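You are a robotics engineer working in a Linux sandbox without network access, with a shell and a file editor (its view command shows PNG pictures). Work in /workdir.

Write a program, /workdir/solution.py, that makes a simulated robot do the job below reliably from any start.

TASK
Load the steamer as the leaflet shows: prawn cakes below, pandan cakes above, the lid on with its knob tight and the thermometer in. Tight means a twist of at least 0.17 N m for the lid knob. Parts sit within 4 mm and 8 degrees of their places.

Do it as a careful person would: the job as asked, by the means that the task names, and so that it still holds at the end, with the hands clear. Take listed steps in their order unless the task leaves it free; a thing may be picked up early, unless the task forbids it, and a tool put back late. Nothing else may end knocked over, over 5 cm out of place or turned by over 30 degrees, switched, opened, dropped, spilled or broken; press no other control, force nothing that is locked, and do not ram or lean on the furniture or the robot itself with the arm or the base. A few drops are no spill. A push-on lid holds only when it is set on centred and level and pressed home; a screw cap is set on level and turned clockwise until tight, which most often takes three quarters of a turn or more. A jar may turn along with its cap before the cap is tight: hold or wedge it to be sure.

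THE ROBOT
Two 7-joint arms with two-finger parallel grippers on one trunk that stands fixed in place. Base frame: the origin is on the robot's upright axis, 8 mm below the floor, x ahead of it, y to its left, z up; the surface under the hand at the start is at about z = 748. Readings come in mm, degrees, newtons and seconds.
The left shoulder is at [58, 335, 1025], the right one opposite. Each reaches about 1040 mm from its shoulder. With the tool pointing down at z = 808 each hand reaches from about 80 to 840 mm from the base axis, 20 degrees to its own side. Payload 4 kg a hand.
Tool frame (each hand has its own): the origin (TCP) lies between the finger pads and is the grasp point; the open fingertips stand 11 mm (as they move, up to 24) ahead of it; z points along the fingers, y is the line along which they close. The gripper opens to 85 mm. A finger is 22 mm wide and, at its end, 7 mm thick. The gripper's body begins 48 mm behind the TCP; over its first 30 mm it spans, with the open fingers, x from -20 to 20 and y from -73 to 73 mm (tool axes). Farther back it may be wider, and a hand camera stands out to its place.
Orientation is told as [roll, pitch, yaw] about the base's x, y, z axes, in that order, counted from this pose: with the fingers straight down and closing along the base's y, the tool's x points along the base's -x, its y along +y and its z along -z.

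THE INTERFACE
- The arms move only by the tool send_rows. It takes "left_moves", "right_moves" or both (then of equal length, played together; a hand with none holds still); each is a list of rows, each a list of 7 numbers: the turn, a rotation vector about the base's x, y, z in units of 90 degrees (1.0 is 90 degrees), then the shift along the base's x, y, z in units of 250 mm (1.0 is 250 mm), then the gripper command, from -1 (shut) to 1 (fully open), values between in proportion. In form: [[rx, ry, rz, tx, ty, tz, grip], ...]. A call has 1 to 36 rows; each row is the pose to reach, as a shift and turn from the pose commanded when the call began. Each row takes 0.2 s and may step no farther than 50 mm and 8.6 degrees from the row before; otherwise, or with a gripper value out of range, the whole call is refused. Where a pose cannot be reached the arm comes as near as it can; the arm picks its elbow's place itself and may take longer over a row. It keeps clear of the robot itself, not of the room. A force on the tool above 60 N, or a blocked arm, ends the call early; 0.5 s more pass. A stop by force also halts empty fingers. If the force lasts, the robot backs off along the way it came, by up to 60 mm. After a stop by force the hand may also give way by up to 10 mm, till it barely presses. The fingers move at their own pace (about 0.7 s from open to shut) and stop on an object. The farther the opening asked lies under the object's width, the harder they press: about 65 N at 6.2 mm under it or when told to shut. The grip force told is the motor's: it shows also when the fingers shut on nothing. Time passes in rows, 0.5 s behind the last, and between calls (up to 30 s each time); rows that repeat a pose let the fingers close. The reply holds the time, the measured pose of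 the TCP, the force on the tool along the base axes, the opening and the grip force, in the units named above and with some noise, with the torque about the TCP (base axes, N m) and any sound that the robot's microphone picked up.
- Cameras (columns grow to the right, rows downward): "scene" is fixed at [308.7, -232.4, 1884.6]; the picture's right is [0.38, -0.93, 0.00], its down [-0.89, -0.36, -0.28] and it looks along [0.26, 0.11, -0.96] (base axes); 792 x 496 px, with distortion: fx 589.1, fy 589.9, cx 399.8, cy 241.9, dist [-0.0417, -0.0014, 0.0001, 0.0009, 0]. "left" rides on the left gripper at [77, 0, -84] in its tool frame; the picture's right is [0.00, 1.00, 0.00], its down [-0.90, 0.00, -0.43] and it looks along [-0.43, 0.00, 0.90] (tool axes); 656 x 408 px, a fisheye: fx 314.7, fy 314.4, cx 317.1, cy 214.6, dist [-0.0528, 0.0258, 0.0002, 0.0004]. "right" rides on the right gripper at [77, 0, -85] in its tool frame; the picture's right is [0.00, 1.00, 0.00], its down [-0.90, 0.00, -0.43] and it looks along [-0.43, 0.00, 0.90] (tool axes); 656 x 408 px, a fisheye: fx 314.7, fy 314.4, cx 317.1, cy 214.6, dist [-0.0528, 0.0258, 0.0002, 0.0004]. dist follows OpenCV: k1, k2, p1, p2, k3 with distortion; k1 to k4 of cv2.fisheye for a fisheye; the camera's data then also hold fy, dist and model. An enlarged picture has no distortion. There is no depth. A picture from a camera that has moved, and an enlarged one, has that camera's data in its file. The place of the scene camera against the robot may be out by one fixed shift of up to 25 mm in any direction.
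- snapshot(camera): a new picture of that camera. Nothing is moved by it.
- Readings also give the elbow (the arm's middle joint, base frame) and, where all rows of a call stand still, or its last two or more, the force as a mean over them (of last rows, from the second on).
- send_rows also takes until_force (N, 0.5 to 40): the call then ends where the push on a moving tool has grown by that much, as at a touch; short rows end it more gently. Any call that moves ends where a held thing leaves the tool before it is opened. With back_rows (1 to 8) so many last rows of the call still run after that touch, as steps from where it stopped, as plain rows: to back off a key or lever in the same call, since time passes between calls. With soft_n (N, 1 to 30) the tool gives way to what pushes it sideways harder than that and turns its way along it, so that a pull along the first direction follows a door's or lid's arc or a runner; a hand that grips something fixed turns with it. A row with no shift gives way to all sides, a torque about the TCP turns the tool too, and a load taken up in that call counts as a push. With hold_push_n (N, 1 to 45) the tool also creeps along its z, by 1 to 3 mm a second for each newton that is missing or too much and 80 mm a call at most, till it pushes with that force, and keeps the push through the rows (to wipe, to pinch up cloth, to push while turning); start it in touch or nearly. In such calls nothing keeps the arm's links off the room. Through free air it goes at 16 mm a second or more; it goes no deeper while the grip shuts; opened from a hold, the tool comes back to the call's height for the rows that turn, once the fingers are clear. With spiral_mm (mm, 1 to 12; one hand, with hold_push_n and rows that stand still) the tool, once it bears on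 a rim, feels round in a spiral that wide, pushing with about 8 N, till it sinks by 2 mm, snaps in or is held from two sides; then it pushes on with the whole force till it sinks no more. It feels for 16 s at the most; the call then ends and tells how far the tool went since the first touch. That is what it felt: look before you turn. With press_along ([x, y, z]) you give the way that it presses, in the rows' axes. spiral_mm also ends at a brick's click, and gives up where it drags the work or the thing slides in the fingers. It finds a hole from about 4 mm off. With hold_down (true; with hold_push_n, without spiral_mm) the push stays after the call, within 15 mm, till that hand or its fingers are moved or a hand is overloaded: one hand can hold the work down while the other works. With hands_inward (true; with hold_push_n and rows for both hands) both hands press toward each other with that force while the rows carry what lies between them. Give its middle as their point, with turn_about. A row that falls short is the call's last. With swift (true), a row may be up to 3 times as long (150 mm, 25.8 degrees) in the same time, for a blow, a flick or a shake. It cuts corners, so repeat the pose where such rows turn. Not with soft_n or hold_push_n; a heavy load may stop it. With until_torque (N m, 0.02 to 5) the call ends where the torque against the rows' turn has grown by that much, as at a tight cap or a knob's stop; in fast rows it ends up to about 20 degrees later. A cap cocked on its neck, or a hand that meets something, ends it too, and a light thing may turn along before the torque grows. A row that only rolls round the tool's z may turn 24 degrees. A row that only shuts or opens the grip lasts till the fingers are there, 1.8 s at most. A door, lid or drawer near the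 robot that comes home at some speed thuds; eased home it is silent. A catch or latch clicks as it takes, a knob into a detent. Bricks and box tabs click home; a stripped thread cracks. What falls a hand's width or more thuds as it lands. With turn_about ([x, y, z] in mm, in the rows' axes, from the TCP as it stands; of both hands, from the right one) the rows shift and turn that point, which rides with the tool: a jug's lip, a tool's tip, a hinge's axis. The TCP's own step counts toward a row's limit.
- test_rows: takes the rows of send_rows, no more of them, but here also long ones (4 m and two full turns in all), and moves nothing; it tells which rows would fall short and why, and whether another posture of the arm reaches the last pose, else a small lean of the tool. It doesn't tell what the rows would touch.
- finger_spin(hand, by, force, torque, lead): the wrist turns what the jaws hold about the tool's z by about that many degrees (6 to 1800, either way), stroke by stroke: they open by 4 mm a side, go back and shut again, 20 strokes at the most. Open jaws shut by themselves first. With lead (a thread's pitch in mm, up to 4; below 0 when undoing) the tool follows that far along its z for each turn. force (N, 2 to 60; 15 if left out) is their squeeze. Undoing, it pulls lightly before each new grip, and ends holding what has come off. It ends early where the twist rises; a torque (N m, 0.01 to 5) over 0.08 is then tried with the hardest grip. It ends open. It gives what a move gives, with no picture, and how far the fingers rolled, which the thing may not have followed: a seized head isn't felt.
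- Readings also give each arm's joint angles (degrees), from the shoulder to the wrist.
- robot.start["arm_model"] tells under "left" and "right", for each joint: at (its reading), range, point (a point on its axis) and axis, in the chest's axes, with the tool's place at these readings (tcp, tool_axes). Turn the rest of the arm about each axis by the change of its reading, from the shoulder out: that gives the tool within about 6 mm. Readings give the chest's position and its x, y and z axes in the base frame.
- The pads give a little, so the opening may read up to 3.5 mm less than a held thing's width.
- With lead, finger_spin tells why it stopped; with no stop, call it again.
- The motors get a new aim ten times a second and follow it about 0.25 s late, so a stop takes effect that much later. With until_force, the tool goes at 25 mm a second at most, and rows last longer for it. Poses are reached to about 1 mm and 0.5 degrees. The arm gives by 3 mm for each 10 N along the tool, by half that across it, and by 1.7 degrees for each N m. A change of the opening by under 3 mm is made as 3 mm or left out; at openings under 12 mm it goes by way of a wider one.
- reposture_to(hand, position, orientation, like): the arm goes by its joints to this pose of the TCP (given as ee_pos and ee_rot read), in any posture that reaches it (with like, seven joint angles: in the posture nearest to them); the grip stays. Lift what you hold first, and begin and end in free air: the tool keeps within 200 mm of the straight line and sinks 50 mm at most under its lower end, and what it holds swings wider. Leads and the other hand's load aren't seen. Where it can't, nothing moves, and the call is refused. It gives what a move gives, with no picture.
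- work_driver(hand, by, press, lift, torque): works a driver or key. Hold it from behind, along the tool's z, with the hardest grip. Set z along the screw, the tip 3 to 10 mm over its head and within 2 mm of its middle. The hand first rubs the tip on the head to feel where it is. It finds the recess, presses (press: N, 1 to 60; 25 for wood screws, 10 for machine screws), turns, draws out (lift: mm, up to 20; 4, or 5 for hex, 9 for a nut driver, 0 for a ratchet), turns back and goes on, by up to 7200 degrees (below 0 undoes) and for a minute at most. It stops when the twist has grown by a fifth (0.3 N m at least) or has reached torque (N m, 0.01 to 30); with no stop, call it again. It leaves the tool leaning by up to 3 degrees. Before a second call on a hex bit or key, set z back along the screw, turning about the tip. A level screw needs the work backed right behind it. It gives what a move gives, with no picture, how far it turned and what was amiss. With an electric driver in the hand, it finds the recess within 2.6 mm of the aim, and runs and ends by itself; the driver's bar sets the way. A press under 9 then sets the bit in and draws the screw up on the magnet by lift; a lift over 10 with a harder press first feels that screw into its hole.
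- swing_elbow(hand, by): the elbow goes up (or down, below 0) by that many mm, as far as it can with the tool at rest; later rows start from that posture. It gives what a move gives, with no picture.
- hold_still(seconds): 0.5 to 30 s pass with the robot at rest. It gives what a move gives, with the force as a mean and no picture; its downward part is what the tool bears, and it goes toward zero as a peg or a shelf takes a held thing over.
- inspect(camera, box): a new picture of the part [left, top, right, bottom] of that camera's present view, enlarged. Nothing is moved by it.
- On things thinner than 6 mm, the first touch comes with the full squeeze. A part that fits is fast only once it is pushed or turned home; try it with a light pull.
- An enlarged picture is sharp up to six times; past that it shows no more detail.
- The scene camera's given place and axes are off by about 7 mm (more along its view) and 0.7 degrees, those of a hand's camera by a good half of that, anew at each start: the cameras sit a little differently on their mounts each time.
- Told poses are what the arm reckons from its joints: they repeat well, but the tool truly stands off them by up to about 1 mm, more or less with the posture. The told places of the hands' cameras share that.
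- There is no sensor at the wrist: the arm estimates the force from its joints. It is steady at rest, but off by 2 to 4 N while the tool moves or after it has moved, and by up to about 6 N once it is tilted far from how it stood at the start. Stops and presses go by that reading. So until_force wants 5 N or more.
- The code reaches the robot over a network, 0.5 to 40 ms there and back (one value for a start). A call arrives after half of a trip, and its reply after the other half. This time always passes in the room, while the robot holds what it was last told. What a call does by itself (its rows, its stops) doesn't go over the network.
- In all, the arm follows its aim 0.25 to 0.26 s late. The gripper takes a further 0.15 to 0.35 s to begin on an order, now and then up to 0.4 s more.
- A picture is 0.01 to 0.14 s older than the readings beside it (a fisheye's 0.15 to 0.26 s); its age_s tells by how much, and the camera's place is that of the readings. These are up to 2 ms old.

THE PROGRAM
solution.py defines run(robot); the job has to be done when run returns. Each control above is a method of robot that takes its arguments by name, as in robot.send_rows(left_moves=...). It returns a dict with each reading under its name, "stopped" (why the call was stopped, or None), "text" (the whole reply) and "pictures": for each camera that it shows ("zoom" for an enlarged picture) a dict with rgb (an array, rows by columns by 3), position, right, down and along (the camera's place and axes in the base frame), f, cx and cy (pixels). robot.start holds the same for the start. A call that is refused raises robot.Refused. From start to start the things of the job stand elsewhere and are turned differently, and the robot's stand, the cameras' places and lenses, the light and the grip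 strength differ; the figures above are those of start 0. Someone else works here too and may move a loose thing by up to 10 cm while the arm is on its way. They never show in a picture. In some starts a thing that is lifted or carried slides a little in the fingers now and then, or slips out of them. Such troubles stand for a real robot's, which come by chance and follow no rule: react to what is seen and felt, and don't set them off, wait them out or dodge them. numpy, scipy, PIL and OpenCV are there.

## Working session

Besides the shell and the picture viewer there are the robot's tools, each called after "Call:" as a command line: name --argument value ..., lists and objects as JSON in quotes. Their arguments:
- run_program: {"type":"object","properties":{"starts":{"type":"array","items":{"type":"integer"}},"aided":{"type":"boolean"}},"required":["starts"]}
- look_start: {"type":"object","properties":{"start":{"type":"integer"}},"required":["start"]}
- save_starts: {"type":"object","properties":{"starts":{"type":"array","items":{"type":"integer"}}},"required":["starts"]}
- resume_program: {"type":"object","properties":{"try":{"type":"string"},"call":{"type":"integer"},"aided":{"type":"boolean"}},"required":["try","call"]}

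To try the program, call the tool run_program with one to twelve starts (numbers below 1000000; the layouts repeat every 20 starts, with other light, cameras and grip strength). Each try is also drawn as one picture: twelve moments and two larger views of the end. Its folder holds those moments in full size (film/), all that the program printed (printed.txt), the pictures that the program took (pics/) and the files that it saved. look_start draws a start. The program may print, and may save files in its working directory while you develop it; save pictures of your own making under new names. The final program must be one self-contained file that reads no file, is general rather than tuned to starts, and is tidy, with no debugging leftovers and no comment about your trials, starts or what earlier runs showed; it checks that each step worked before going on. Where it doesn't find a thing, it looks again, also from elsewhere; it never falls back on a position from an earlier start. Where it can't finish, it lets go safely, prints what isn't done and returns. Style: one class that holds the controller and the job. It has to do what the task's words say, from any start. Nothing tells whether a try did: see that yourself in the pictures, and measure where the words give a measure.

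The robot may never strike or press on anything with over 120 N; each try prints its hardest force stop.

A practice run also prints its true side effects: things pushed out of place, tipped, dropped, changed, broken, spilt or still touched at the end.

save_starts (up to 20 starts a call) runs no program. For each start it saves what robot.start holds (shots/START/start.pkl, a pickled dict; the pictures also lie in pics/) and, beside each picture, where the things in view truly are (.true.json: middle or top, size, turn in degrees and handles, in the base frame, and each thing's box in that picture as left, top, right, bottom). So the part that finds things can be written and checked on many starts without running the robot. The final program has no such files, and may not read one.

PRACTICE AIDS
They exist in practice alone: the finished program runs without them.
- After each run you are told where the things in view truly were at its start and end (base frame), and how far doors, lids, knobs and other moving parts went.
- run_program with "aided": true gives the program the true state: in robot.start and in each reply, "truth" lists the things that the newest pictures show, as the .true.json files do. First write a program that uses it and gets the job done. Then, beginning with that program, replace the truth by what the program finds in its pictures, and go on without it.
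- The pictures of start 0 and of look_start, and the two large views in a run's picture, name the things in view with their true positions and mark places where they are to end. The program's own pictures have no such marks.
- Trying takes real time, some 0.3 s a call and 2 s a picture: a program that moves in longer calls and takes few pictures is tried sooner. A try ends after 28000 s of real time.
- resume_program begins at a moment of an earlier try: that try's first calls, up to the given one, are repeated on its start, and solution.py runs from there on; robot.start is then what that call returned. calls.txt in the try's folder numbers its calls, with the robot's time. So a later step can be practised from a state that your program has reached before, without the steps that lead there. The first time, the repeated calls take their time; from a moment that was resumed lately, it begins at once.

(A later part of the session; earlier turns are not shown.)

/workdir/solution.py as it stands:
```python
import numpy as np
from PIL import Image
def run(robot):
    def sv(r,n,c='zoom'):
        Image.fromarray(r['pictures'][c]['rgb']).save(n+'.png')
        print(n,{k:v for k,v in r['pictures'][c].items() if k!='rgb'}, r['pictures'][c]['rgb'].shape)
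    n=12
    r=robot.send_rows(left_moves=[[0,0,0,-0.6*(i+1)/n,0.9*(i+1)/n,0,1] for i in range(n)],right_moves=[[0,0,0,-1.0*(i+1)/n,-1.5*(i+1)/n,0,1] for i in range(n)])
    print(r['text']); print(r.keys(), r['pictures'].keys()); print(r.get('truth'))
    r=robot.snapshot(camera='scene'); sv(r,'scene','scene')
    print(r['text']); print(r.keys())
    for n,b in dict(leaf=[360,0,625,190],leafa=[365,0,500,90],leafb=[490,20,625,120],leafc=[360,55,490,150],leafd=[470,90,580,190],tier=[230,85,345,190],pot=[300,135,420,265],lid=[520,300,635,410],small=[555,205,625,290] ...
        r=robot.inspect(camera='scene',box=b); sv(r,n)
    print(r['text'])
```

```bash
cd /workdir/runs/003_start0; ls . pics film; head -c 5000 printed.txt; cat calls.txt; python3 -c "
from PIL import Image
M=Image.new('RGB',(792*2,498*2))
for i,n in enumerate(['leafa','leafb','leafc','leafd']):
    M.paste(Image.open(n+'.png'),(792*(i%2),498*(i//2)))
M.save('/workdir/pics/a.png')
M=Image.new('RGB',(792*2,498*3))
for i,n in enumerate(['tier','pot','lid','small','cake','scene']):
    M.paste(Image.open(n+'.png'),(792*(i%2),498*(i//2)))
M.save('/workdir/pics/b.png')
"
```

```text
.:
cake.png
calls.txt
film
film.png
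leaf.png
leafa.png
leafb.png
leafc.png
leafd.png
lid.png
pics
pot.png
printed.txt
scene.png
small.png
solution.py
tier.png

film:
00_0s.png
01_0s.png
02_0s.png
03_4s.png
04_4s.png
05_4s.png
06_4s.png
07_4s.png
08_4s.png
09_6s.png
10_6s.png
11_6s.png

pics:
000_left.json
000_left.png
000_right.json
000_right.png
000_scene.json
000_scene.png
002_scene.json
002_scene.png
003_zoom.json
003_zoom.png
004_zoom.json
004_zoom.png
005_zoom.json
005_zoom.png
006_zoom.json
006_zoom.png
007_zoom.json
007_zoom.png
008_zoom.json
008_zoom.png
009_zoom.json
009_zoom.png
010_zoom.json
010_zoom.png
011_zoom.json
011_zoom.png
012_zoom.json
012_zoom.png
time_s: 4.1
left_ee_pos: [339.3, 461.3, 1055.9]
left_ee_rot: [-0.1, 0.0, 0.0]
left_contact_force: [0.2, -0.7, -2.1]
left_moment: [0.05, -0.03, -0.05]
left_opening: 85.1
left_gripper_force: 0.0
left_joint angles: [-95.9, 24.9, -97.0, 102.6, 24.9, 81.4, 174.3]
left_elbow: [30.1, 499.1, 1408.8]
right_ee_pos: [258.9, -566.5, 1031.5]
right_ee_rot: [0.0, 0.0, 0.0]
right_contact_force: [0.3, -0.2, 1.0]
right_moment: [0.05, 0.23, 0.13]
right_opening: 85.1
right_gripper_force: 0.2
right_joint angles: [-110.4, 44.3, -109.2, 106.2, 41.3, 91.2, 175.4]
right_elbow: [-53.9, -597.0, 1330.2]
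left joints allow a turn about the tool's z of: [40.0, -360.0]
right joints allow a turn about the tool's z of: [360.0, -20.0]
chest position: [0.1, -0.0, 1024.8]
chest axes: [[1.0, 0.0, 0.0], [0.0, 1.0, 0.0], [0.0, 0.0, 1.0]]
dict_keys(['stopped', 'text', 'time_s', 'left_ee_pos', 'left_ee_rot', 'left_contact_force', 'left_moment', 'left_opening', 'left_gripper_force', 'left_joint angles', 'left_elbow', 'right_ee_pos', 'right_ee_rot', 'right_contact_force', 'right_moment', 'right_opening', 'right_gripper_force', 'right_joint angles', 'right_elbow', "left joints allow a turn about the tool's z of", "right joints allow a turn about the tool's z of", 'chest position', 'chest axes', 'truth', 'pictures']) dict_keys([])
[{'name': 'steamer pot', 'centre': [639.0, -21.0, 786.0], 'size': [193.0, 251.0, 76.0], 'yaw': -94.0, 'tilt': 0, 'foot_top_z': [748.0, 824.0]}, {'name': 'steamer tier', 'centre': [719.0, 184.0, 771.0], 'size': [193.0, 193.0, 46.0], 'yaw': -94.0, 'tilt': 0, 'foot_top_z': [748.0, 794.0]}, {'name': 'prawn rice cake', 'centre': [496.0, 289.0, 761.0], 'size': [48.0, 48.0, 26.0], 'yaw': -134.0, 'tilt': 0, 'foot_top_z': [748.0, 774.0]}, {'name': 'prawn rice cake', 'centre': [708.0, 337.0, 761.0], 'size': [48.0, 48.0, 26.0], 'yaw': -176.0, 'tilt': 0, 'foot_top_z': [748.0, 774.0]}, {'name': 'prawn rice cake', 'centre': [522.0, 420.0, 761.0], 'size': [48.0, 48.0, 26.0], 'yaw': -156.0, 'tilt': 0, 'foot_top_z': [748.0, 774.0]}, {'name': 'prawn rice cake', 'centre': [577.0, 265.0, 761.0], 'size': [48.0, 48.0, 26.0], 'yaw': -107.0, 'tilt': 0, 'foot_top_z': [748.0, 774.0]}, {'name': 'prawn rice cake', 'centre': [611.0, 401.0, 761.0], 'size': [48.0, 48.0, 26.0], 'yaw': 155.0, 'tilt': 0, 'foot_top_z': [748.0, 774.0]}, {'name': 'steamer tier', 'centre': [696.0, -263.0, 771.0], 'size':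 [193.0, 193.0, 46.0], 'yaw': -105.0, 'tilt': 0, 'foot_top_z': [748.0, 794.0]}, {'name': 'pandan rice cake', 'centre': [461.0, 48.0, 761.0], 'size': [48.0, 48.0, 26.0], 'yaw': 47.0, 'tilt': 0, 'foot_top_z': [748.0, 774.0]}, {'name': 'pandan rice cake', 'centre': [538.0, 166.0, 761.0], 'size': [48.0, 48.0, 26.0], 'yaw': -63.0, 'tilt': 0, 'foot_top_z': [748.0, 774.0]}, {'name': 'pandan rice cake', 'centre': [459.0, 141.0, 761.0], 'size': [48.0, 48.0, 26.0], 'yaw': 2.0, 'tilt': 0, 'foot_top_z': [748.0, 774.0]}, {'name': 'pandan rice cake', 'centre': [453.0, -232.0, 761.0], 'size': [48.0, 48.0, 26.0], 'yaw': -107.0, 'tilt': 0, 'foot_top_z': [748.0, 774.0]}, {'name': 'pandan rice cake', 'centre': [536.0, -274.0, 761.0], 'size': [48.0, 48.0, 26.0], 'yaw': 101.0, 'tilt': 0, 'foot_top_z': [748.0, 774.0]}, {'name': 'steamer lid', 'centre': [522.0, -504.0, 774.0], 'size': [192.0, 192.0, 52.0], 'yaw': 101.0, 'tilt': 0, 'foot_top_z': [748.0, 800.0]}, {'name': 'thermometer', 'centre': [791.0, -480.0, 769.0], 'size': [34.0, 34.0, 42.0], 'yaw': -79.0, 'tilt': 180, 'foot_top_z': [748.0, 790.0]}, {'name': 'lid knob', 'centre': [748.0, -431.0, 760.0], 'size': [35.0, 35.0, 24.0], 'yaw': 15.0, 'tilt': 0, 'foot_top_z': [748.0, 772.0]}]
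scene {'position': array([ 308.7, -232.4, 1884.6]), 'right': array([ 0.3791, -0.9254,  0.    ]), 'down': array([-0.8874, -0.3635, -0.2834]), 'along': array([ 0.2623,  0.1074, -0.959 ]), 'f': 589.1, 'cx': 399.8, 'cy': 241.9, 'fy': 589.9, 'dist': array([-0.0417, -0.0014,  0.0001,  0.0009,  0.    ]), 'model': 'radial', 'age_s': 0.075} (496, 792, 3)
taken
dict_keys(['stopped', 'text', 'taken', 'truth', 'pictures'])
leaf {'position': array([ 308.7, -232.4, 1884.6]), 'right': array([ 0.3791, -0.9254,  0.    ]), 'down': array([-0.8874, -0.3635, -0.2834]), 'along': array([ 0.2623,  0.1074, -0.959 ]), 'f': 1521.0, 'cx': 153.5, 'cy': 632.0, 'age_s': 0.039} (498, 792, 3)
leafa {'position': array([ 308.7, -232.4, 1884.6]), 'right': array([ 0.3791, -0.9254,  0.    ]), 'down': array([-0.8874, -0.3635, -0.2834]), 'along': array([ 0.2623,  0.1074, -0.959 ]), 'f': 3207.1, 'cx': 216.8, 'cy': 1326.3, 'age_s': 0.097} (498, 792, 3)
leafb {'position': array([ 308.7, -232.4, 1884.6]), 'right': array([ 0.3791, -0.9254,  0.    ]), 'down': array([-0.8874, -0.3635, -0.2834]), 'along': array([ 0.2623,  0.1074, -0.959 ]), 'f': 2871.5, 'cx': -379.5, 'cy': 1093.1, 'age_s': 0.041} (498, 792, 3)
leafc {'position': array([ 308.7, -232.4, 1884.6]), 'right': array([ 0.3791, -0.9254,  0.    ]), 'down': array([-0.8874, -0.3635, -0.2834]), 'along': array([ 0.2623,  0.1074, -0.959 ]), 'f': 301 4.1 s send_rows
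2 4.1 s snapshot
3 4.3 s inspect
4 4.5 s inspect
5 4.7 s inspect
6 4.9 s inspect
7 5.2 s inspect
8 5.4 s inspect
9 5.6 s inspect
10 5.8 s inspect
11 6.1 s inspect
12 6.3 s inspect
```

View /workdir/pics/a.png

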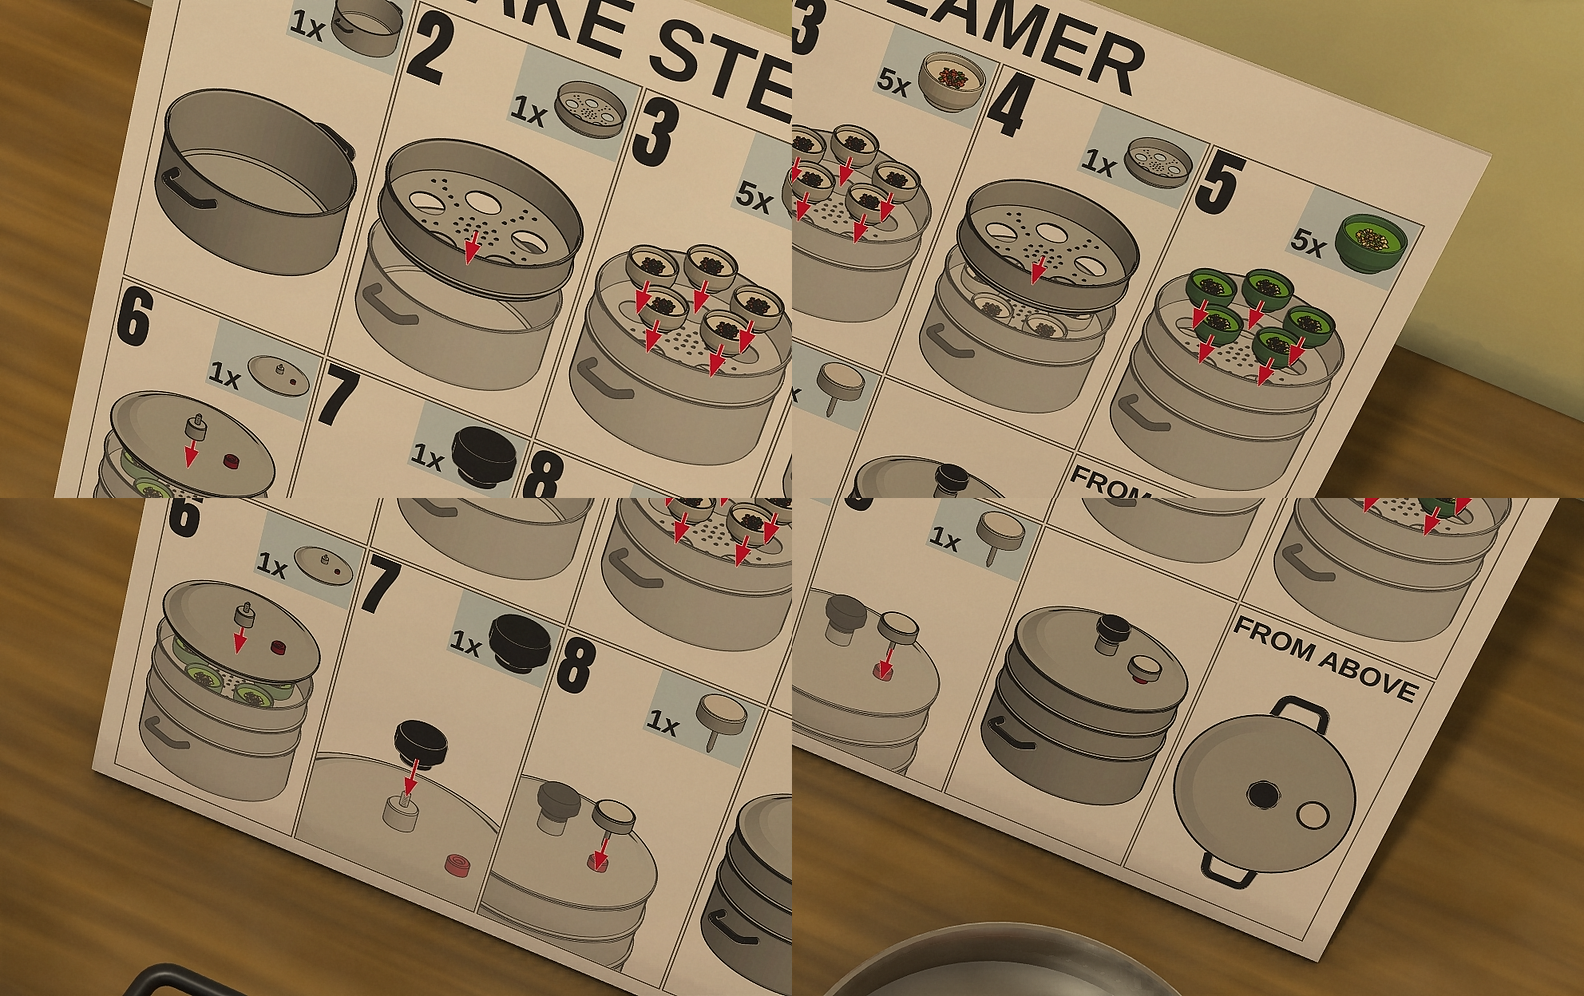

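View /workdir/pics/b.png

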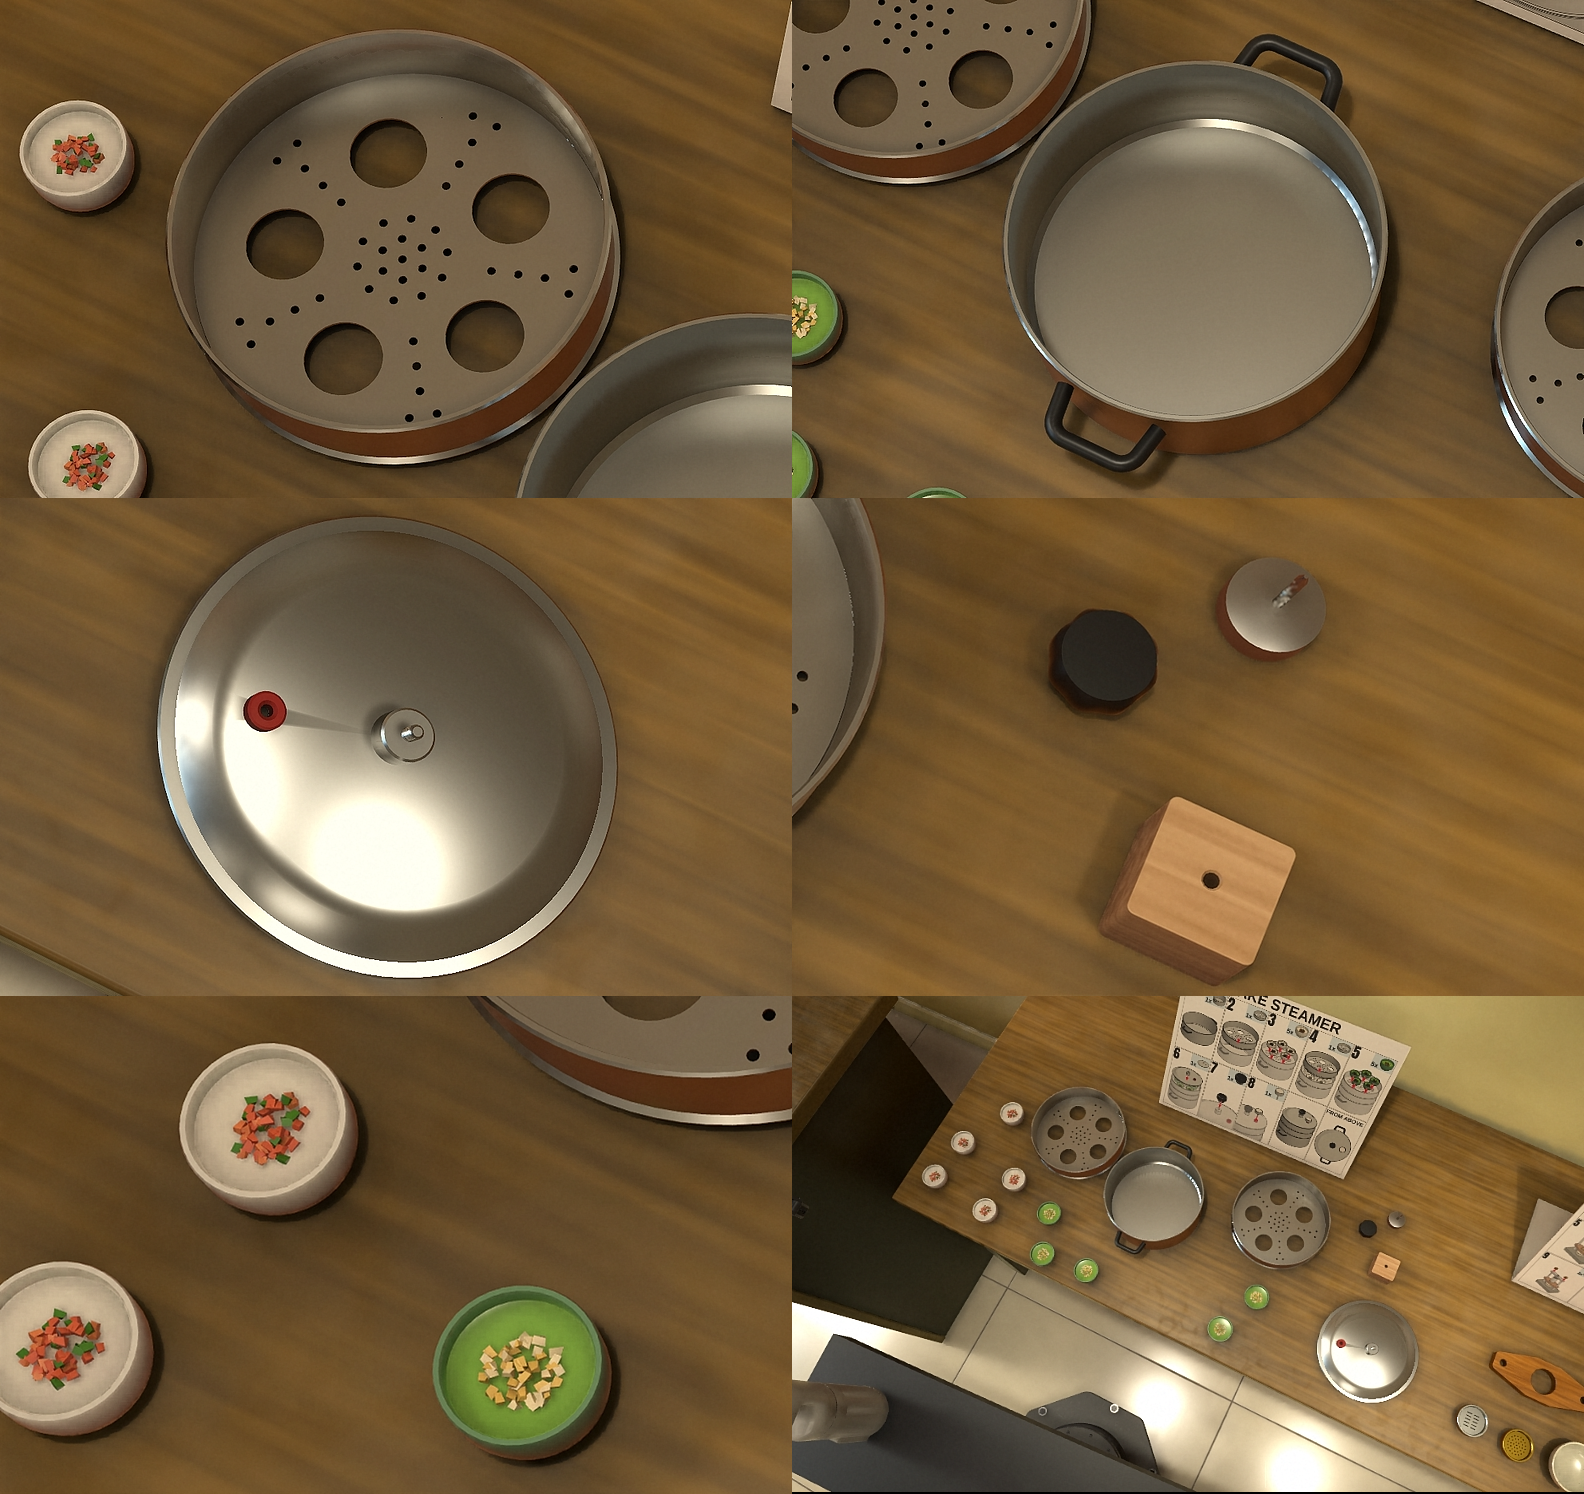

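View /workdir/runs/003_start0/film.png

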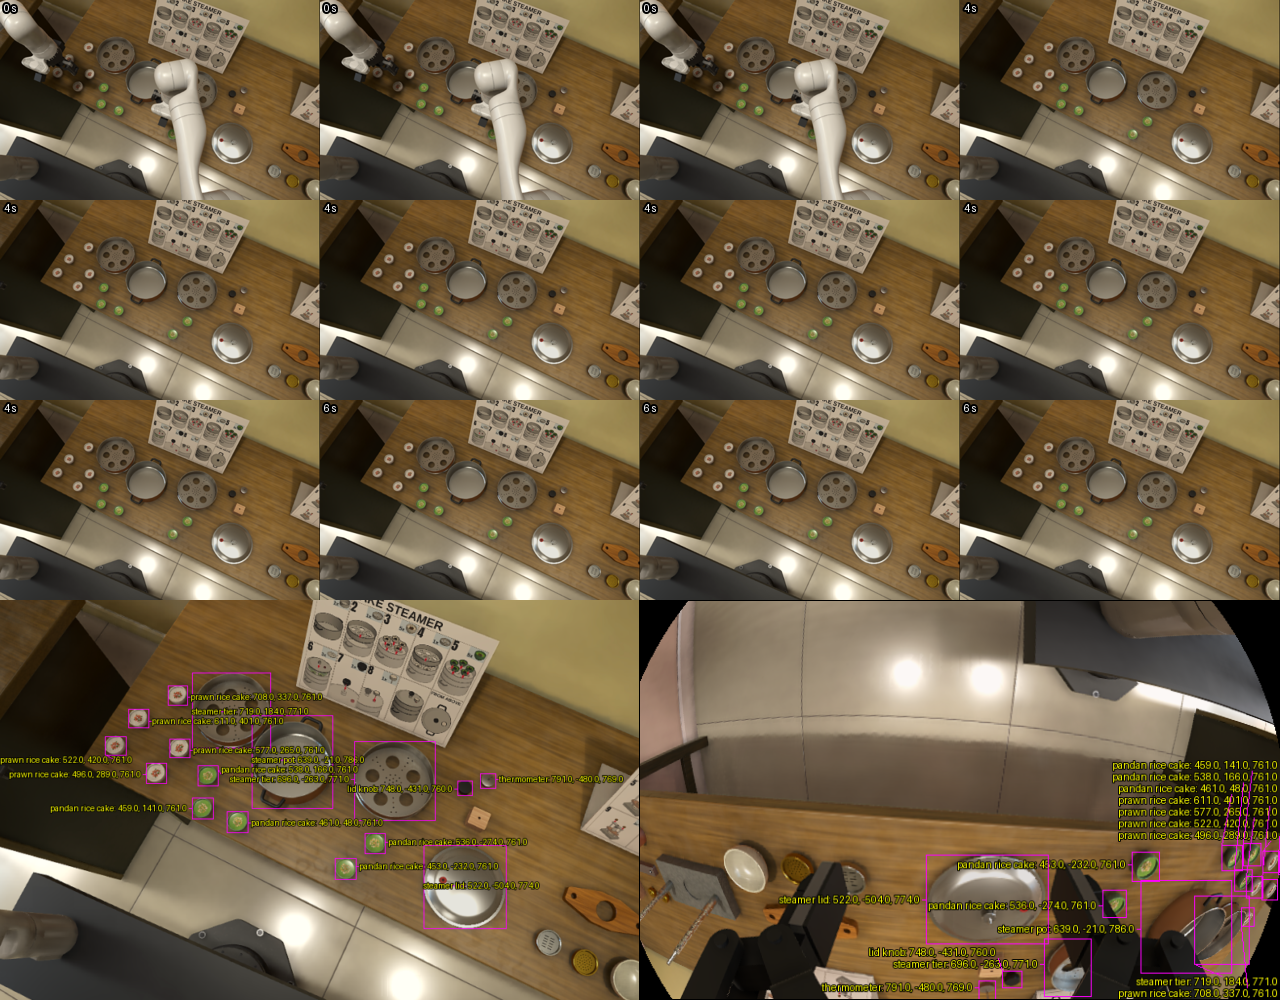

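```bash
mkdir -p /workdir/dev; cd /workdir; cat > dev/base.py <<'EOF'
import pickle, time
import numpy as np, cv2
from scipy.spatial.transform import Rotation as Rot
R0=np.diag([-1.,1.,-1.])
def rotv(v): return Rot.from_rotvec(np.radians(np.asarray(v,float))).as_matrix()
def down(yaw,tilt=0): return rotv([0,0,yaw])@rotv([0,tilt,0])@R0
def project(pic,P):
    P=np.asarray(P,float); d=P-pic['position']
    x,y,z=d@pic['right'],d@pic['down'],d@pic['along']
    m=pic.get('model')
    if m=='fisheye':
        r=np.hypot(x,y)+1e-9; t=np.arctan2(r,z); k=pic['dist']
        s=t*(1+k[0]*t**2+k[1]*t**4+k[2]*t**6+k[3]*t**8)/r; a,b=x*s,y*s
    else:
        a,b=x/z,y/z
        if m=='radial':
            k1,k2,p1,p2,k3=pic['dist']; r2=a*a+b*b; s=1+k1*r2+k2*r2**2+k3*r2**3
            a,b=a*s+2*p1*a*b+p2*(r2+2*a*a),b*s+p1*(r2+2*b*b)+2*p2*a*b
    return np.stack([pic['cx']+pic['f']*a,pic['cy']+pic.get('fy',pic['f'])*b],-1)
class B:
    def __init__(s,robot):
        s.robot=robot; s.r=robot.start; s.truth=robot.start.get('truth'); s.g={h:1.0 for h in('left','right')}; s.t0=time.time(); s.cam={}
        for h in s.g:
            if h in s.r['pictures']:
                pic=s.r['pictures'][h]; p,R=s.pose(h)
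                s.cam[h]=dict(pic,position=R.T@(pic['position']-p),**{k:R.T@pic[k] for k in('right','down','along')})
            else: s.cam[h]=dict(position=np.array([77,0,-84.]),right=np.array([0,1.,0]),down=np.array([-.902,0,-.431]),along=np.array([-.431,0,.902]),f=314.7,cx=322,cy=208,dist=[-.05,.025,0,0],model='fisheye')
    def pose(s,h): return np.array(s.r[h+'_ee_pos'],float),Rot.from_euler('xyz',s.r[h+'_ee_rot'],degrees=True).as_matrix()@R0
    def take(s,r,h,tag=''):
        s.r=r; s.truth=r.get('truth',s.truth)
        ex=[l for l in r['text'].split('\n') if not l.startswith(('left_','right_','chest','time_s','left joints','right joints'))]
        print('%5.0f %6.1f'%(time.time()-s.t0,r['time_s']),h[0],tag,r[h+'_ee_pos'],r[h+'_ee_rot'],'F',r[h+'_contact_force'],'M',r[h+'_moment'],'o',r[h+'_opening'],r[h+'_gripper_force'],r['stopped'] or '',ex or '')
        return r
    def move(s,h,p=None,R=None,w=None,d=None,step=40,astep=8,hold=0,tag='',**kw):
        p0,Ra=s.pose(h)
        if d is not None: p=p0+d
        dp=np.zeros(3) if p is None else np.asarray(p,float)-p0
        rv=np.zeros(3) if R is None else np.degrees(Rot.from_matrix(R@Ra.T).as_rotvec())
        if w is not None: s.g[h]=float(np.clip(w/42.5-1,-1,1))
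        n=int(max(1,np.ceil(np.linalg.norm(dp)/step),np.ceil(np.linalg.norm(rv)/astep))); n=min(n,36-hold)
        rows=[[*(rv*(i+1)/n/90),*(dp*(i+1)/n/250),s.g[h]] for i in range(n)]
        rows=[[float(x) for x in r] for r in rows+[rows[-1]]*hold]
        return s.take(s.robot.send_rows(**{h+'_moves':rows},**kw),h,tag)
    def view(s,h):
        p,R=s.pose(h); c=s.cam[h]
        return dict(c,position=p+R@c['position'],**{k:R@c[k] for k in('right','down','along')})
    def save(s,pic,name,h=None):
        cv2.imwrite(name+'.png',pic['rgb'][...,::-1]); pickle.dump(dict(pic,poses={k:s.pose(k) for k in s.g},hand=h,truth=s.truth),open(name+'.pkl','wb')); return pic
    def snap(s,h,name):
        r=s.robot.snapshot(camera=h); s.truth=r.get('truth',s.truth); return s.save(r['pictures'][h],name,h)
    def zoom(s,h,P,rad,name):
        v=s.view(h) if h!='scene' else s.robot.start['pictures']['scene']; u=project(v,P); k=v['f']*rad/np.linalg.norm(np.asarray(P)-v['position'])
        W,H=(656,408) if h!='scene' else (792,496)
        box=[int(max(0,u[0]-k)),int(max(0,u[1]-k)),int(min(W,u[0]+k)),int(min(H,u[1]+k))]
        try: r=s.robot.inspect(camera=h,box=box)
        except s.robot.Refused as e: print('refused',name,box,e); return
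        s.truth=r.get('truth',s.truth)
        return s.save(r['pictures']['zoom'],name,h)
    def T(s,name,near=None):
        L=[t for t in s.truth if name in t['name']]
        if near is not None: L.sort(key=lambda t:np.linalg.norm(np.array(t['centre'][:len(near)])-near))
        return L
    def show(s,name):
        for t in s.T(name): print('   TRUE',t['name'],t['centre'],t['yaw'],t['tilt'],t['foot_top_z'],{k:v for k,v in t.items() if k not in('name','centre','yaw','tilt','foot_top_z','size','box')})
EOF
cat > dev/e1.py <<'EOF'
def run(robot):
    b=B(robot)
    # left gripper seen by the right camera
    b.move('left',[480,60,1000],down(90))
    b.move('right',[480,-130,1040],down(-90,0))
    b.move('right',[480,-130,1000],down(-90,70))
    b.snap('right','g0')
    for w in (85,48,22,0):
        b.move('left',w=w,hold=4)
        b.zoom('right',[480,60,1050],90,'g_a%d'%w)
    b.move('left',[480,60,1000],down(0))
    for w in (85,48,22,0):
        b.move('left',w=w,hold=4)
        b.zoom('right',[460,60,1050],90,'g_b%d'%w)
        b.snap('left','self%d'%w)
    b.move('left',[450,350,1050],down(0),w=85)
    b.move('right',[480,-200,1050],down(-90,0))
    b.move('right',[520,-263,950],down(-180,0))
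    b.move('right',[520,-263,830],down(-180,70))
    b.snap('right','s0')
    b.zoom('right',[696,-263,771],75,'s_tier')
    b.zoom('right',[600,-263,771],30,'s_tier2')
    b.zoom('right',[748,-431,760],25,'s_knob')
    b.zoom('right',[791,-480,769],30,'s_th')
    b.zoom('right',[639,-21,786],90,'s_pot')
    b.zoom('right',[522,-504,780],50,'s_lid')
    b.zoom('right',[461,48,761],30,'s_cup')
    b.snap('scene','sc')
EOF
cat dev/base.py dev/e1.py > solution.py
cat > dev/mont.py <<'EOF'
import sys,cv2,numpy as np,os
def mont(files,out,cols=3,w=528):
    ims=[]
    for f in files:
        im=cv2.imread(f) if isinstance(f,str) else f
        im=cv2.resize(im,(w,int(im.shape[0]*w/im.shape[1])),interpolation=cv2.INTER_AREA)
        if isinstance(f,str): cv2.putText(im,os.path.basename(f)[:-4],(3,14),0,0.5,(0,255,255),1)
        ims.append(im)
    h=max(i.shape[0] for i in ims); rows=(len(ims)+cols-1)//cols
    M=np.zeros((rows*h,cols*w,3),np.uint8)
    for i,im in enumerate(ims): M[i//cols*h:i//cols*h+im.shape[0],i%cols*w:i%cols*w+w]=im
    cv2.imwrite(out,M)
if __name__=='__main__': mont(sys.argv[3:],'/workdir/pics/a.png',int(sys.argv[1]),int(sys.argv[2]))
EOF
```

```text
(no output)
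```

Call:
run_program --starts '[0]' --aided true

```text
start 0: the program ran to its end; ended at 39 s after 38 calls; force stops 0; side effects: none; picture: runs/004_start0/film.png
truly, at the start (base frame, mm): steamer pot middle [639.0, -21.0, 786.0], turned -94.0 degrees; steamer tier middle [719.0, 184.0, 771.0], turned -94.0 degrees; prawn rice cake middle [496.0, 289.0, 761.0], turned -134.0 degrees; prawn rice cake middle [708.0, 337.0, 761.0], turned -176.0 degrees; prawn rice cake middle [522.0, 420.0, 761.0], turned -156.0 degrees; prawn rice cake middle [577.0, 265.0, 761.0], turned -107.0 degrees; prawn rice cake middle [611.0, 401.0, 761.0], turned 155.0 degrees; steamer tier middle [696.0, -263.0, 771.0], turned -105.0 degrees; pandan rice cake middle [461.0, 48.0, 761.0], turned 47.0 degrees; pandan rice cake middle [538.0, 166.0, 761.0], turned -63.0 degrees; pandan rice cake middle [459.0, 141.0, 761.0], turned 2.0 degrees; pandan rice cake middle [453.0, -232.0, 761.0], turned -107.0 degrees; pandan rice cake middle [536.0, -274.0, 761.0], turned 101.0 degrees; steamer lid middle [522.0, -504.0, 774.0], turned 101.0 degrees; thermometer middle [791.0, -480.0, 769.0], turned -79.0 degrees; lid knob middle [748.0, -431.0, 760.0], turned 15.0 degrees
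truly, at the end (base frame, mm): steamer pot middle [639.0, -21.0, 786.0], turned -94.0 degrees; steamer tier middle [719.0, 184.0, 771.0], turned -94.0 degrees; prawn rice cake middle [496.0, 289.0, 761.0], turned -134.0 degrees; prawn rice cake middle [708.0, 337.0, 761.0], turned -176.0 degrees; prawn rice cake middle [522.0, 420.0, 761.0], turned -156.0 degrees; prawn rice cake middle [577.0, 265.0, 761.0], turned -107.0 degrees; prawn rice cake middle [611.0, 401.0, 761.0], turned 155.0 degrees; steamer tier middle [696.0, -263.0, 771.0], turned -105.0 degrees; pandan rice cake middle [461.0, 48.0, 761.0], turned 47.0 degrees; pandan rice cake middle [538.0, 166.0, 761.0], turned -63.0 degrees; pandan rice cake middle [459.0, 141.0, 761.0], turned 2.0 degrees; pandan rice cake middle [453.0, -232.0, 761.0], turned -107.0 degrees; pandan rice cake middle [536.0, -274.0, 761.0], turned 101.0 degrees; steamer lid middle [522.0, -504.0, 774.0], turned 101.0 degrees; thermometer middle [791.0, -480.0, 769.0], turned -79.0 degrees; lid knob middle [748.0, -431.0, 760.0], turned 15.0 degrees
    2    2.9 l  [479.9, 60.0, 999.7] [0.2, -0.1, 90.3] F [0.4, 0.2, -0.9] M [-0.01, 0.02, -0.09] o 85.1 0.2  
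    3    5.8 r  [479.9, -130.2, 1040.3] [0.2, 0.1, -90.3] F [0.4, 0.8, 1.4] M [-0.16, 0.09, -0.08] o 85.1 0.1  
    5    8.2 r  [479.5, -129.8, 999.9] [0.3, 69.9, -89.4] F [0.8, 1.0, -0.7] M [0.01, -0.06, -0.07] o 85.1 0.0  
    7    9.7 l  [479.8, 60.2, 1000.0] [0.2, -0.1, 90.1] F [-0.2, -0.6, -1.9] M [0.15, -0.05, -0.08] o 85.1 0.0  
    9   11.8 l  [479.8, 60.2, 1000.1] [0.2, -0.1, 90.1] F [-0.3, -0.7, -1.9] M [0.15, -0.06, -0.09] o 48.4 0.1  
   11   13.8 l  [479.7, 60.2, 1000.1] [0.2, -0.1, 90.1] F [-0.2, -0.4, -1.8] M [0.12, -0.05, -0.08] o 22.4 0.1  
   13   15.9 l  [479.8, 60.2, 1000.1] [0.2, -0.1, 90.1] F [-0.2, -0.7, -1.9] M [0.16, -0.04, -0.09] o 0.0 46.9  
   16   18.9 l  [480.2, 60.5, 999.8] [-0.3, 0.0, -0.1] F [-0.3, 0.0, -0.9] M [0.05, -0.11, 0.04] o 0.0 47.4  
   18   21.4 l  [480.4, 59.8, 1000.0] [-0.3, 0.0, -0.1] F [0.2, -0.1, -1.9] M [0.02, 0.01, 0.04] o 85.1 0.1  
   21   23.6 l  [480.4, 59.8, 1000.0] [-0.3, 0.0, -0.1] F [0.3, -0.1, -2.0] M [0.02, 0.02, 0.04] o 48.4 0.1  
   24   25.8 l  [480.4, 59.8, 1000.0] [-0.3, 0.0, -0.1] F [0.3, 0.0, -2.0] M [0.0, 0.03, 0.04] o 22.4 0.1  
   28   27.9 l  [480.4, 59.8, 1000.0] [-0.3, 0.0, -0.1] F [0.3, -0.1, -2.1] M [0.02, 0.03, 0.04] o 0.0 46.9  
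   31   30.1 l  [449.4, 350.6, 1049.8] [0.1, -0.1, -0.3] F [-0.3, 0.1, -1.2] M [0.13, -0.16, -0.02] o 84.7 0.1  
   32   32.6 r  [480.0, -200.1, 1050.6] [0.3, 0.2, -89.8] F [0.0, 1.1, -0.1] M [-0.09, 0.19, 0.03] o 85.1 0.1  
   34   35.5 r  [519.5, -262.8, 948.8] [-0.2, -0.3, 179.7] F [-0.7, 0.8, -0.2] M [-0.09, 0.08, -0.08] o 85.1 0.1  
   35   38.3 r  [520.2, -262.9, 868.8] [0.2, 47.6, -179.6] F [0.3, 0.3, 1.1] M [-0.1, 0.25, -0.07] o 85.1 0.0  ['right hand out of reach, approached as far as the arm can: row 7 (row 7: joint 4 at its end (1 is at the shoulder); short by 12.0 mm and 7.0 degrees)']
```

```bash
cd /workdir/runs/004*; cat printed.txt | cut -c1-260; python3 ../../dev/mont.py 3 528 g0.png g_a*.png g_b85.png g_b0.png self48.png self0.png sc.png s0.png s_pot.png
```

```text
    2    2.9 l  [479.9, 60.0, 999.7] [0.2, -0.1, 90.3] F [0.4, 0.2, -0.9] M [-0.01, 0.02, -0.09] o 85.1 0.2  
    3    5.8 r  [479.9, -130.2, 1040.3] [0.2, 0.1, -90.3] F [0.4, 0.8, 1.4] M [-0.16, 0.09, -0.08] o 85.1 0.1  
    5    8.2 r  [479.5, -129.8, 999.9] [0.3, 69.9, -89.4] F [0.8, 1.0, -0.7] M [0.01, -0.06, -0.07] o 85.1 0.0  
    7    9.7 l  [479.8, 60.2, 1000.0] [0.2, -0.1, 90.1] F [-0.2, -0.6, -1.9] M [0.15, -0.05, -0.08] o 85.1 0.0  
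    9   11.8 l  [479.8, 60.2, 1000.1] [0.2, -0.1, 90.1] F [-0.3, -0.7, -1.9] M [0.15, -0.06, -0.09] o 48.4 0.1  
   11   13.8 l  [479.7, 60.2, 1000.1] [0.2, -0.1, 90.1] F [-0.2, -0.4, -1.8] M [0.12, -0.05, -0.08] o 22.4 0.1  
   13   15.9 l  [479.8, 60.2, 1000.1] [0.2, -0.1, 90.1] F [-0.2, -0.7, -1.9] M [0.16, -0.04, -0.09] o 0.0 46.9  
   16   18.9 l  [480.2, 60.5, 999.8] [-0.3, 0.0, -0.1] F [-0.3, 0.0, -0.9] M [0.05, -0.11, 0.04] o 0.0 47.4  
   18   21.4 l  [480.4, 59.8, 1000.0] [-0.3, 0.0, -0.1] F [0.2, -0.1, -1.9] M [0.02, 0.01, 0.04] o 85.1 0.1  
   21   23.6 l  [480.4, 59.8, 1000.0] [-0.3, 0.0, -0.1] F [0.3, -0.1, -2.0] M [0.02, 0.02, 0.04] o 48.4 0.1  
   24   25.8 l  [480.4, 59.8, 1000.0] [-0.3, 0.0, -0.1] F [0.3, 0.0, -2.0] M [0.0, 0.03, 0.04] o 22.4 0.1  
   28   27.9 l  [480.4, 59.8, 1000.0] [-0.3, 0.0, -0.1] F [0.3, -0.1, -2.1] M [0.02, 0.03, 0.04] o 0.0 46.9  
   31   30.1 l  [449.4, 350.6, 1049.8] [0.1, -0.1, -0.3] F [-0.3, 0.1, -1.2] M [0.13, -0.16, -0.02] o 84.7 0.1  
   32   32.6 r  [480.0, -200.1, 1050.6] [0.3, 0.2, -89.8] F [0.0, 1.1, -0.1] M [-0.09, 0.19, 0.03] o 85.1 0.1  
   34   35.5 r  [519.5, -262.8, 948.8] [-0.2, -0.3, 179.7] F [-0.7, 0.8, -0.2] M [-0.09, 0.08, -0.08] o 85.1 0.1  
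   35   38.3 r  [520.2, -262.9, 868.8] [0.2, 47.6, -179.6] F [0.3, 0.3, 1.1] M [-0.1, 0.25, -0.07] o 85.1 0.0  ['right hand out of reach, approached as far as the arm can: row 7 (row 7: joint 4 at its end (1 is at the shoulder); short by 12.0 mm and 7.0 degree
```

View /workdir/pics/a.png

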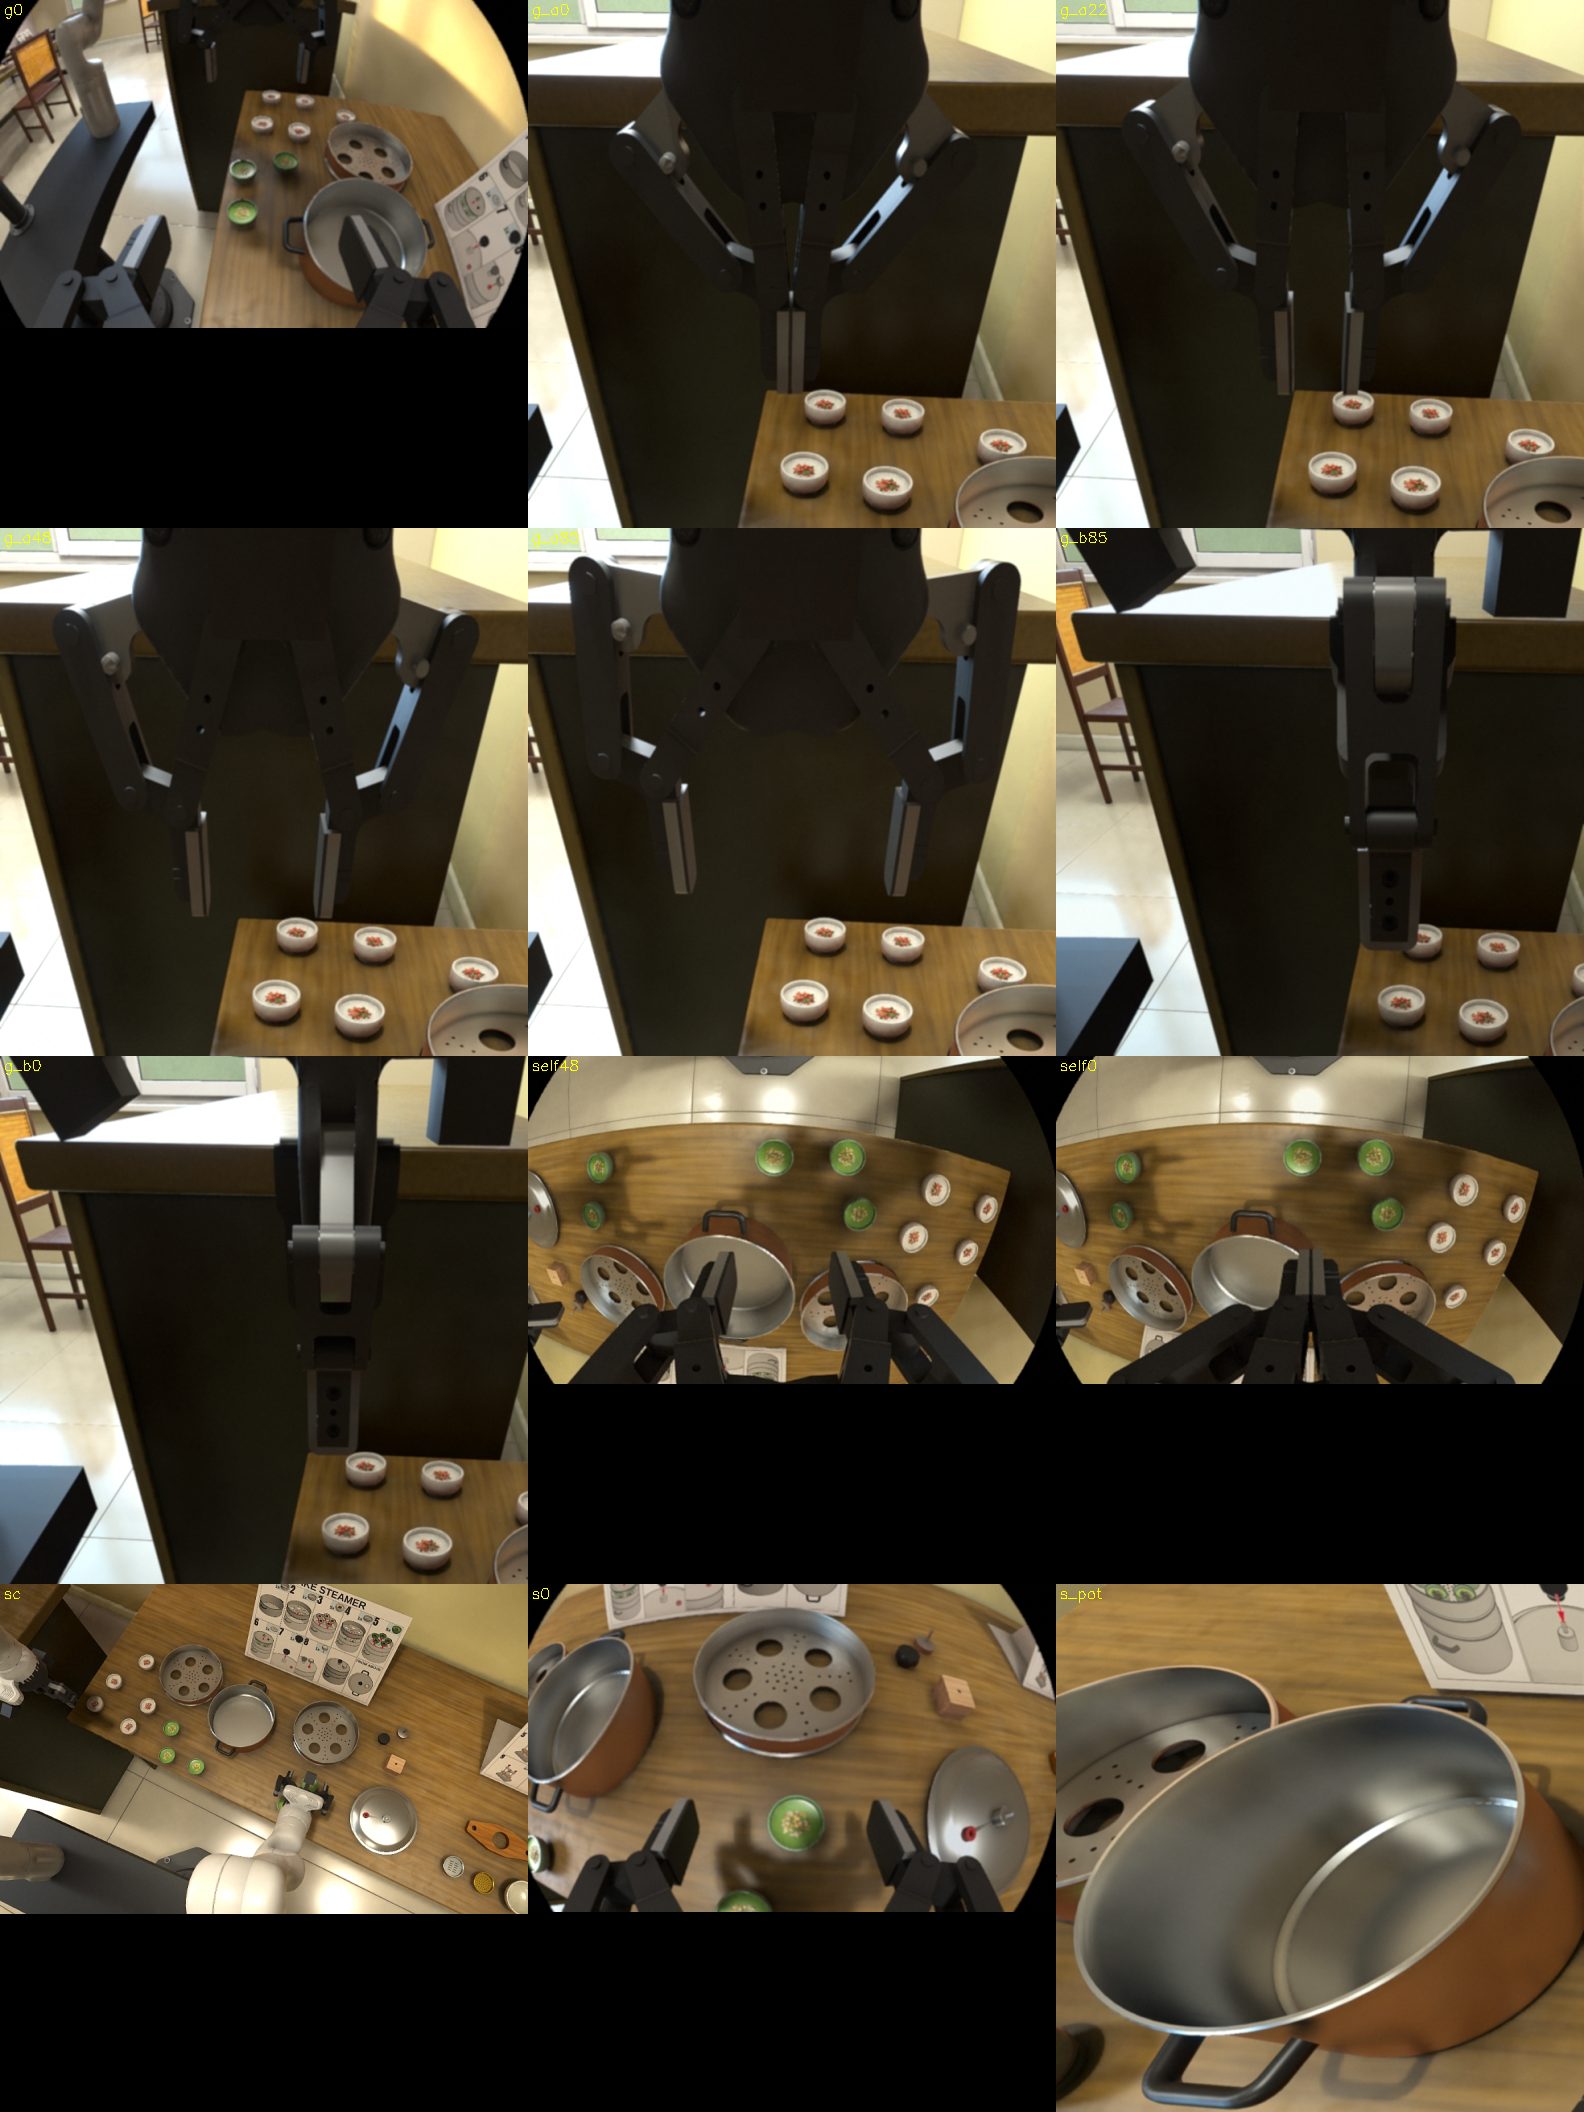

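```bash
cd /workdir/runs/004*; python3 ../../dev/mont.py 3 500 s_tier.png s_tier2.png s_knob.png s_th.png s_lid.png s_cup.png; python3 -c "
import pickle
for n in ['s0','s_th','s_tier']:
    p=pickle.load(open(n+'.pkl','rb')); print({k:(v if k!='rgb' else v.shape) for k,v in p.items() if k not in('truth','poses')})"
```

```text
{'position': array([ 510. , -261.6,  982.5]), 'right': array([ 4.7e-03, -1.0e+00,  8.0e-04]), 'down': array([-0.9258, -0.0046, -0.3779]), 'along': array([ 0.3779,  0.0011, -0.9258]), 'f': 314.7, 'cx': 317.1, 'cy': 214.6, 'fy': 314.4, 'dist': array([-0.0528,  0.0258,  0.0002,  0.0004]), 'model': 'fisheye', 'age_s': 0.153, 'rgb': (408, 656, 3), 'hand': 'right'}
{'position': array([ 510.2, -261.6,  982.6]), 'right': array([ 4.7e-03, -1.0e+00,  5.0e-04]), 'down': array([-0.9258, -0.0046, -0.3779]), 'along': array([ 0.3779,  0.0014, -0.9258]), 'f': 2198.1, 'cx': -1281.7, 'cy': 1658.0, 'age_s': 0.157, 'rgb': (656, 656, 3), 'hand': 'right'}
{'position': array([ 510.1, -261.6,  982.5]), 'right': array([ 4.7e-03, -1.0e+00,  7.0e-04]), 'down': array([-0.9258, -0.0046, -0.3779]), 'along': array([ 0.3779,  0.0011, -0.9258]), 'f': 995.5, 'cx': 324.1, 'cy': 724.3, 'age_s': 0.183, 'rgb': (656, 656, 3), 'hand': 'right'}
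```

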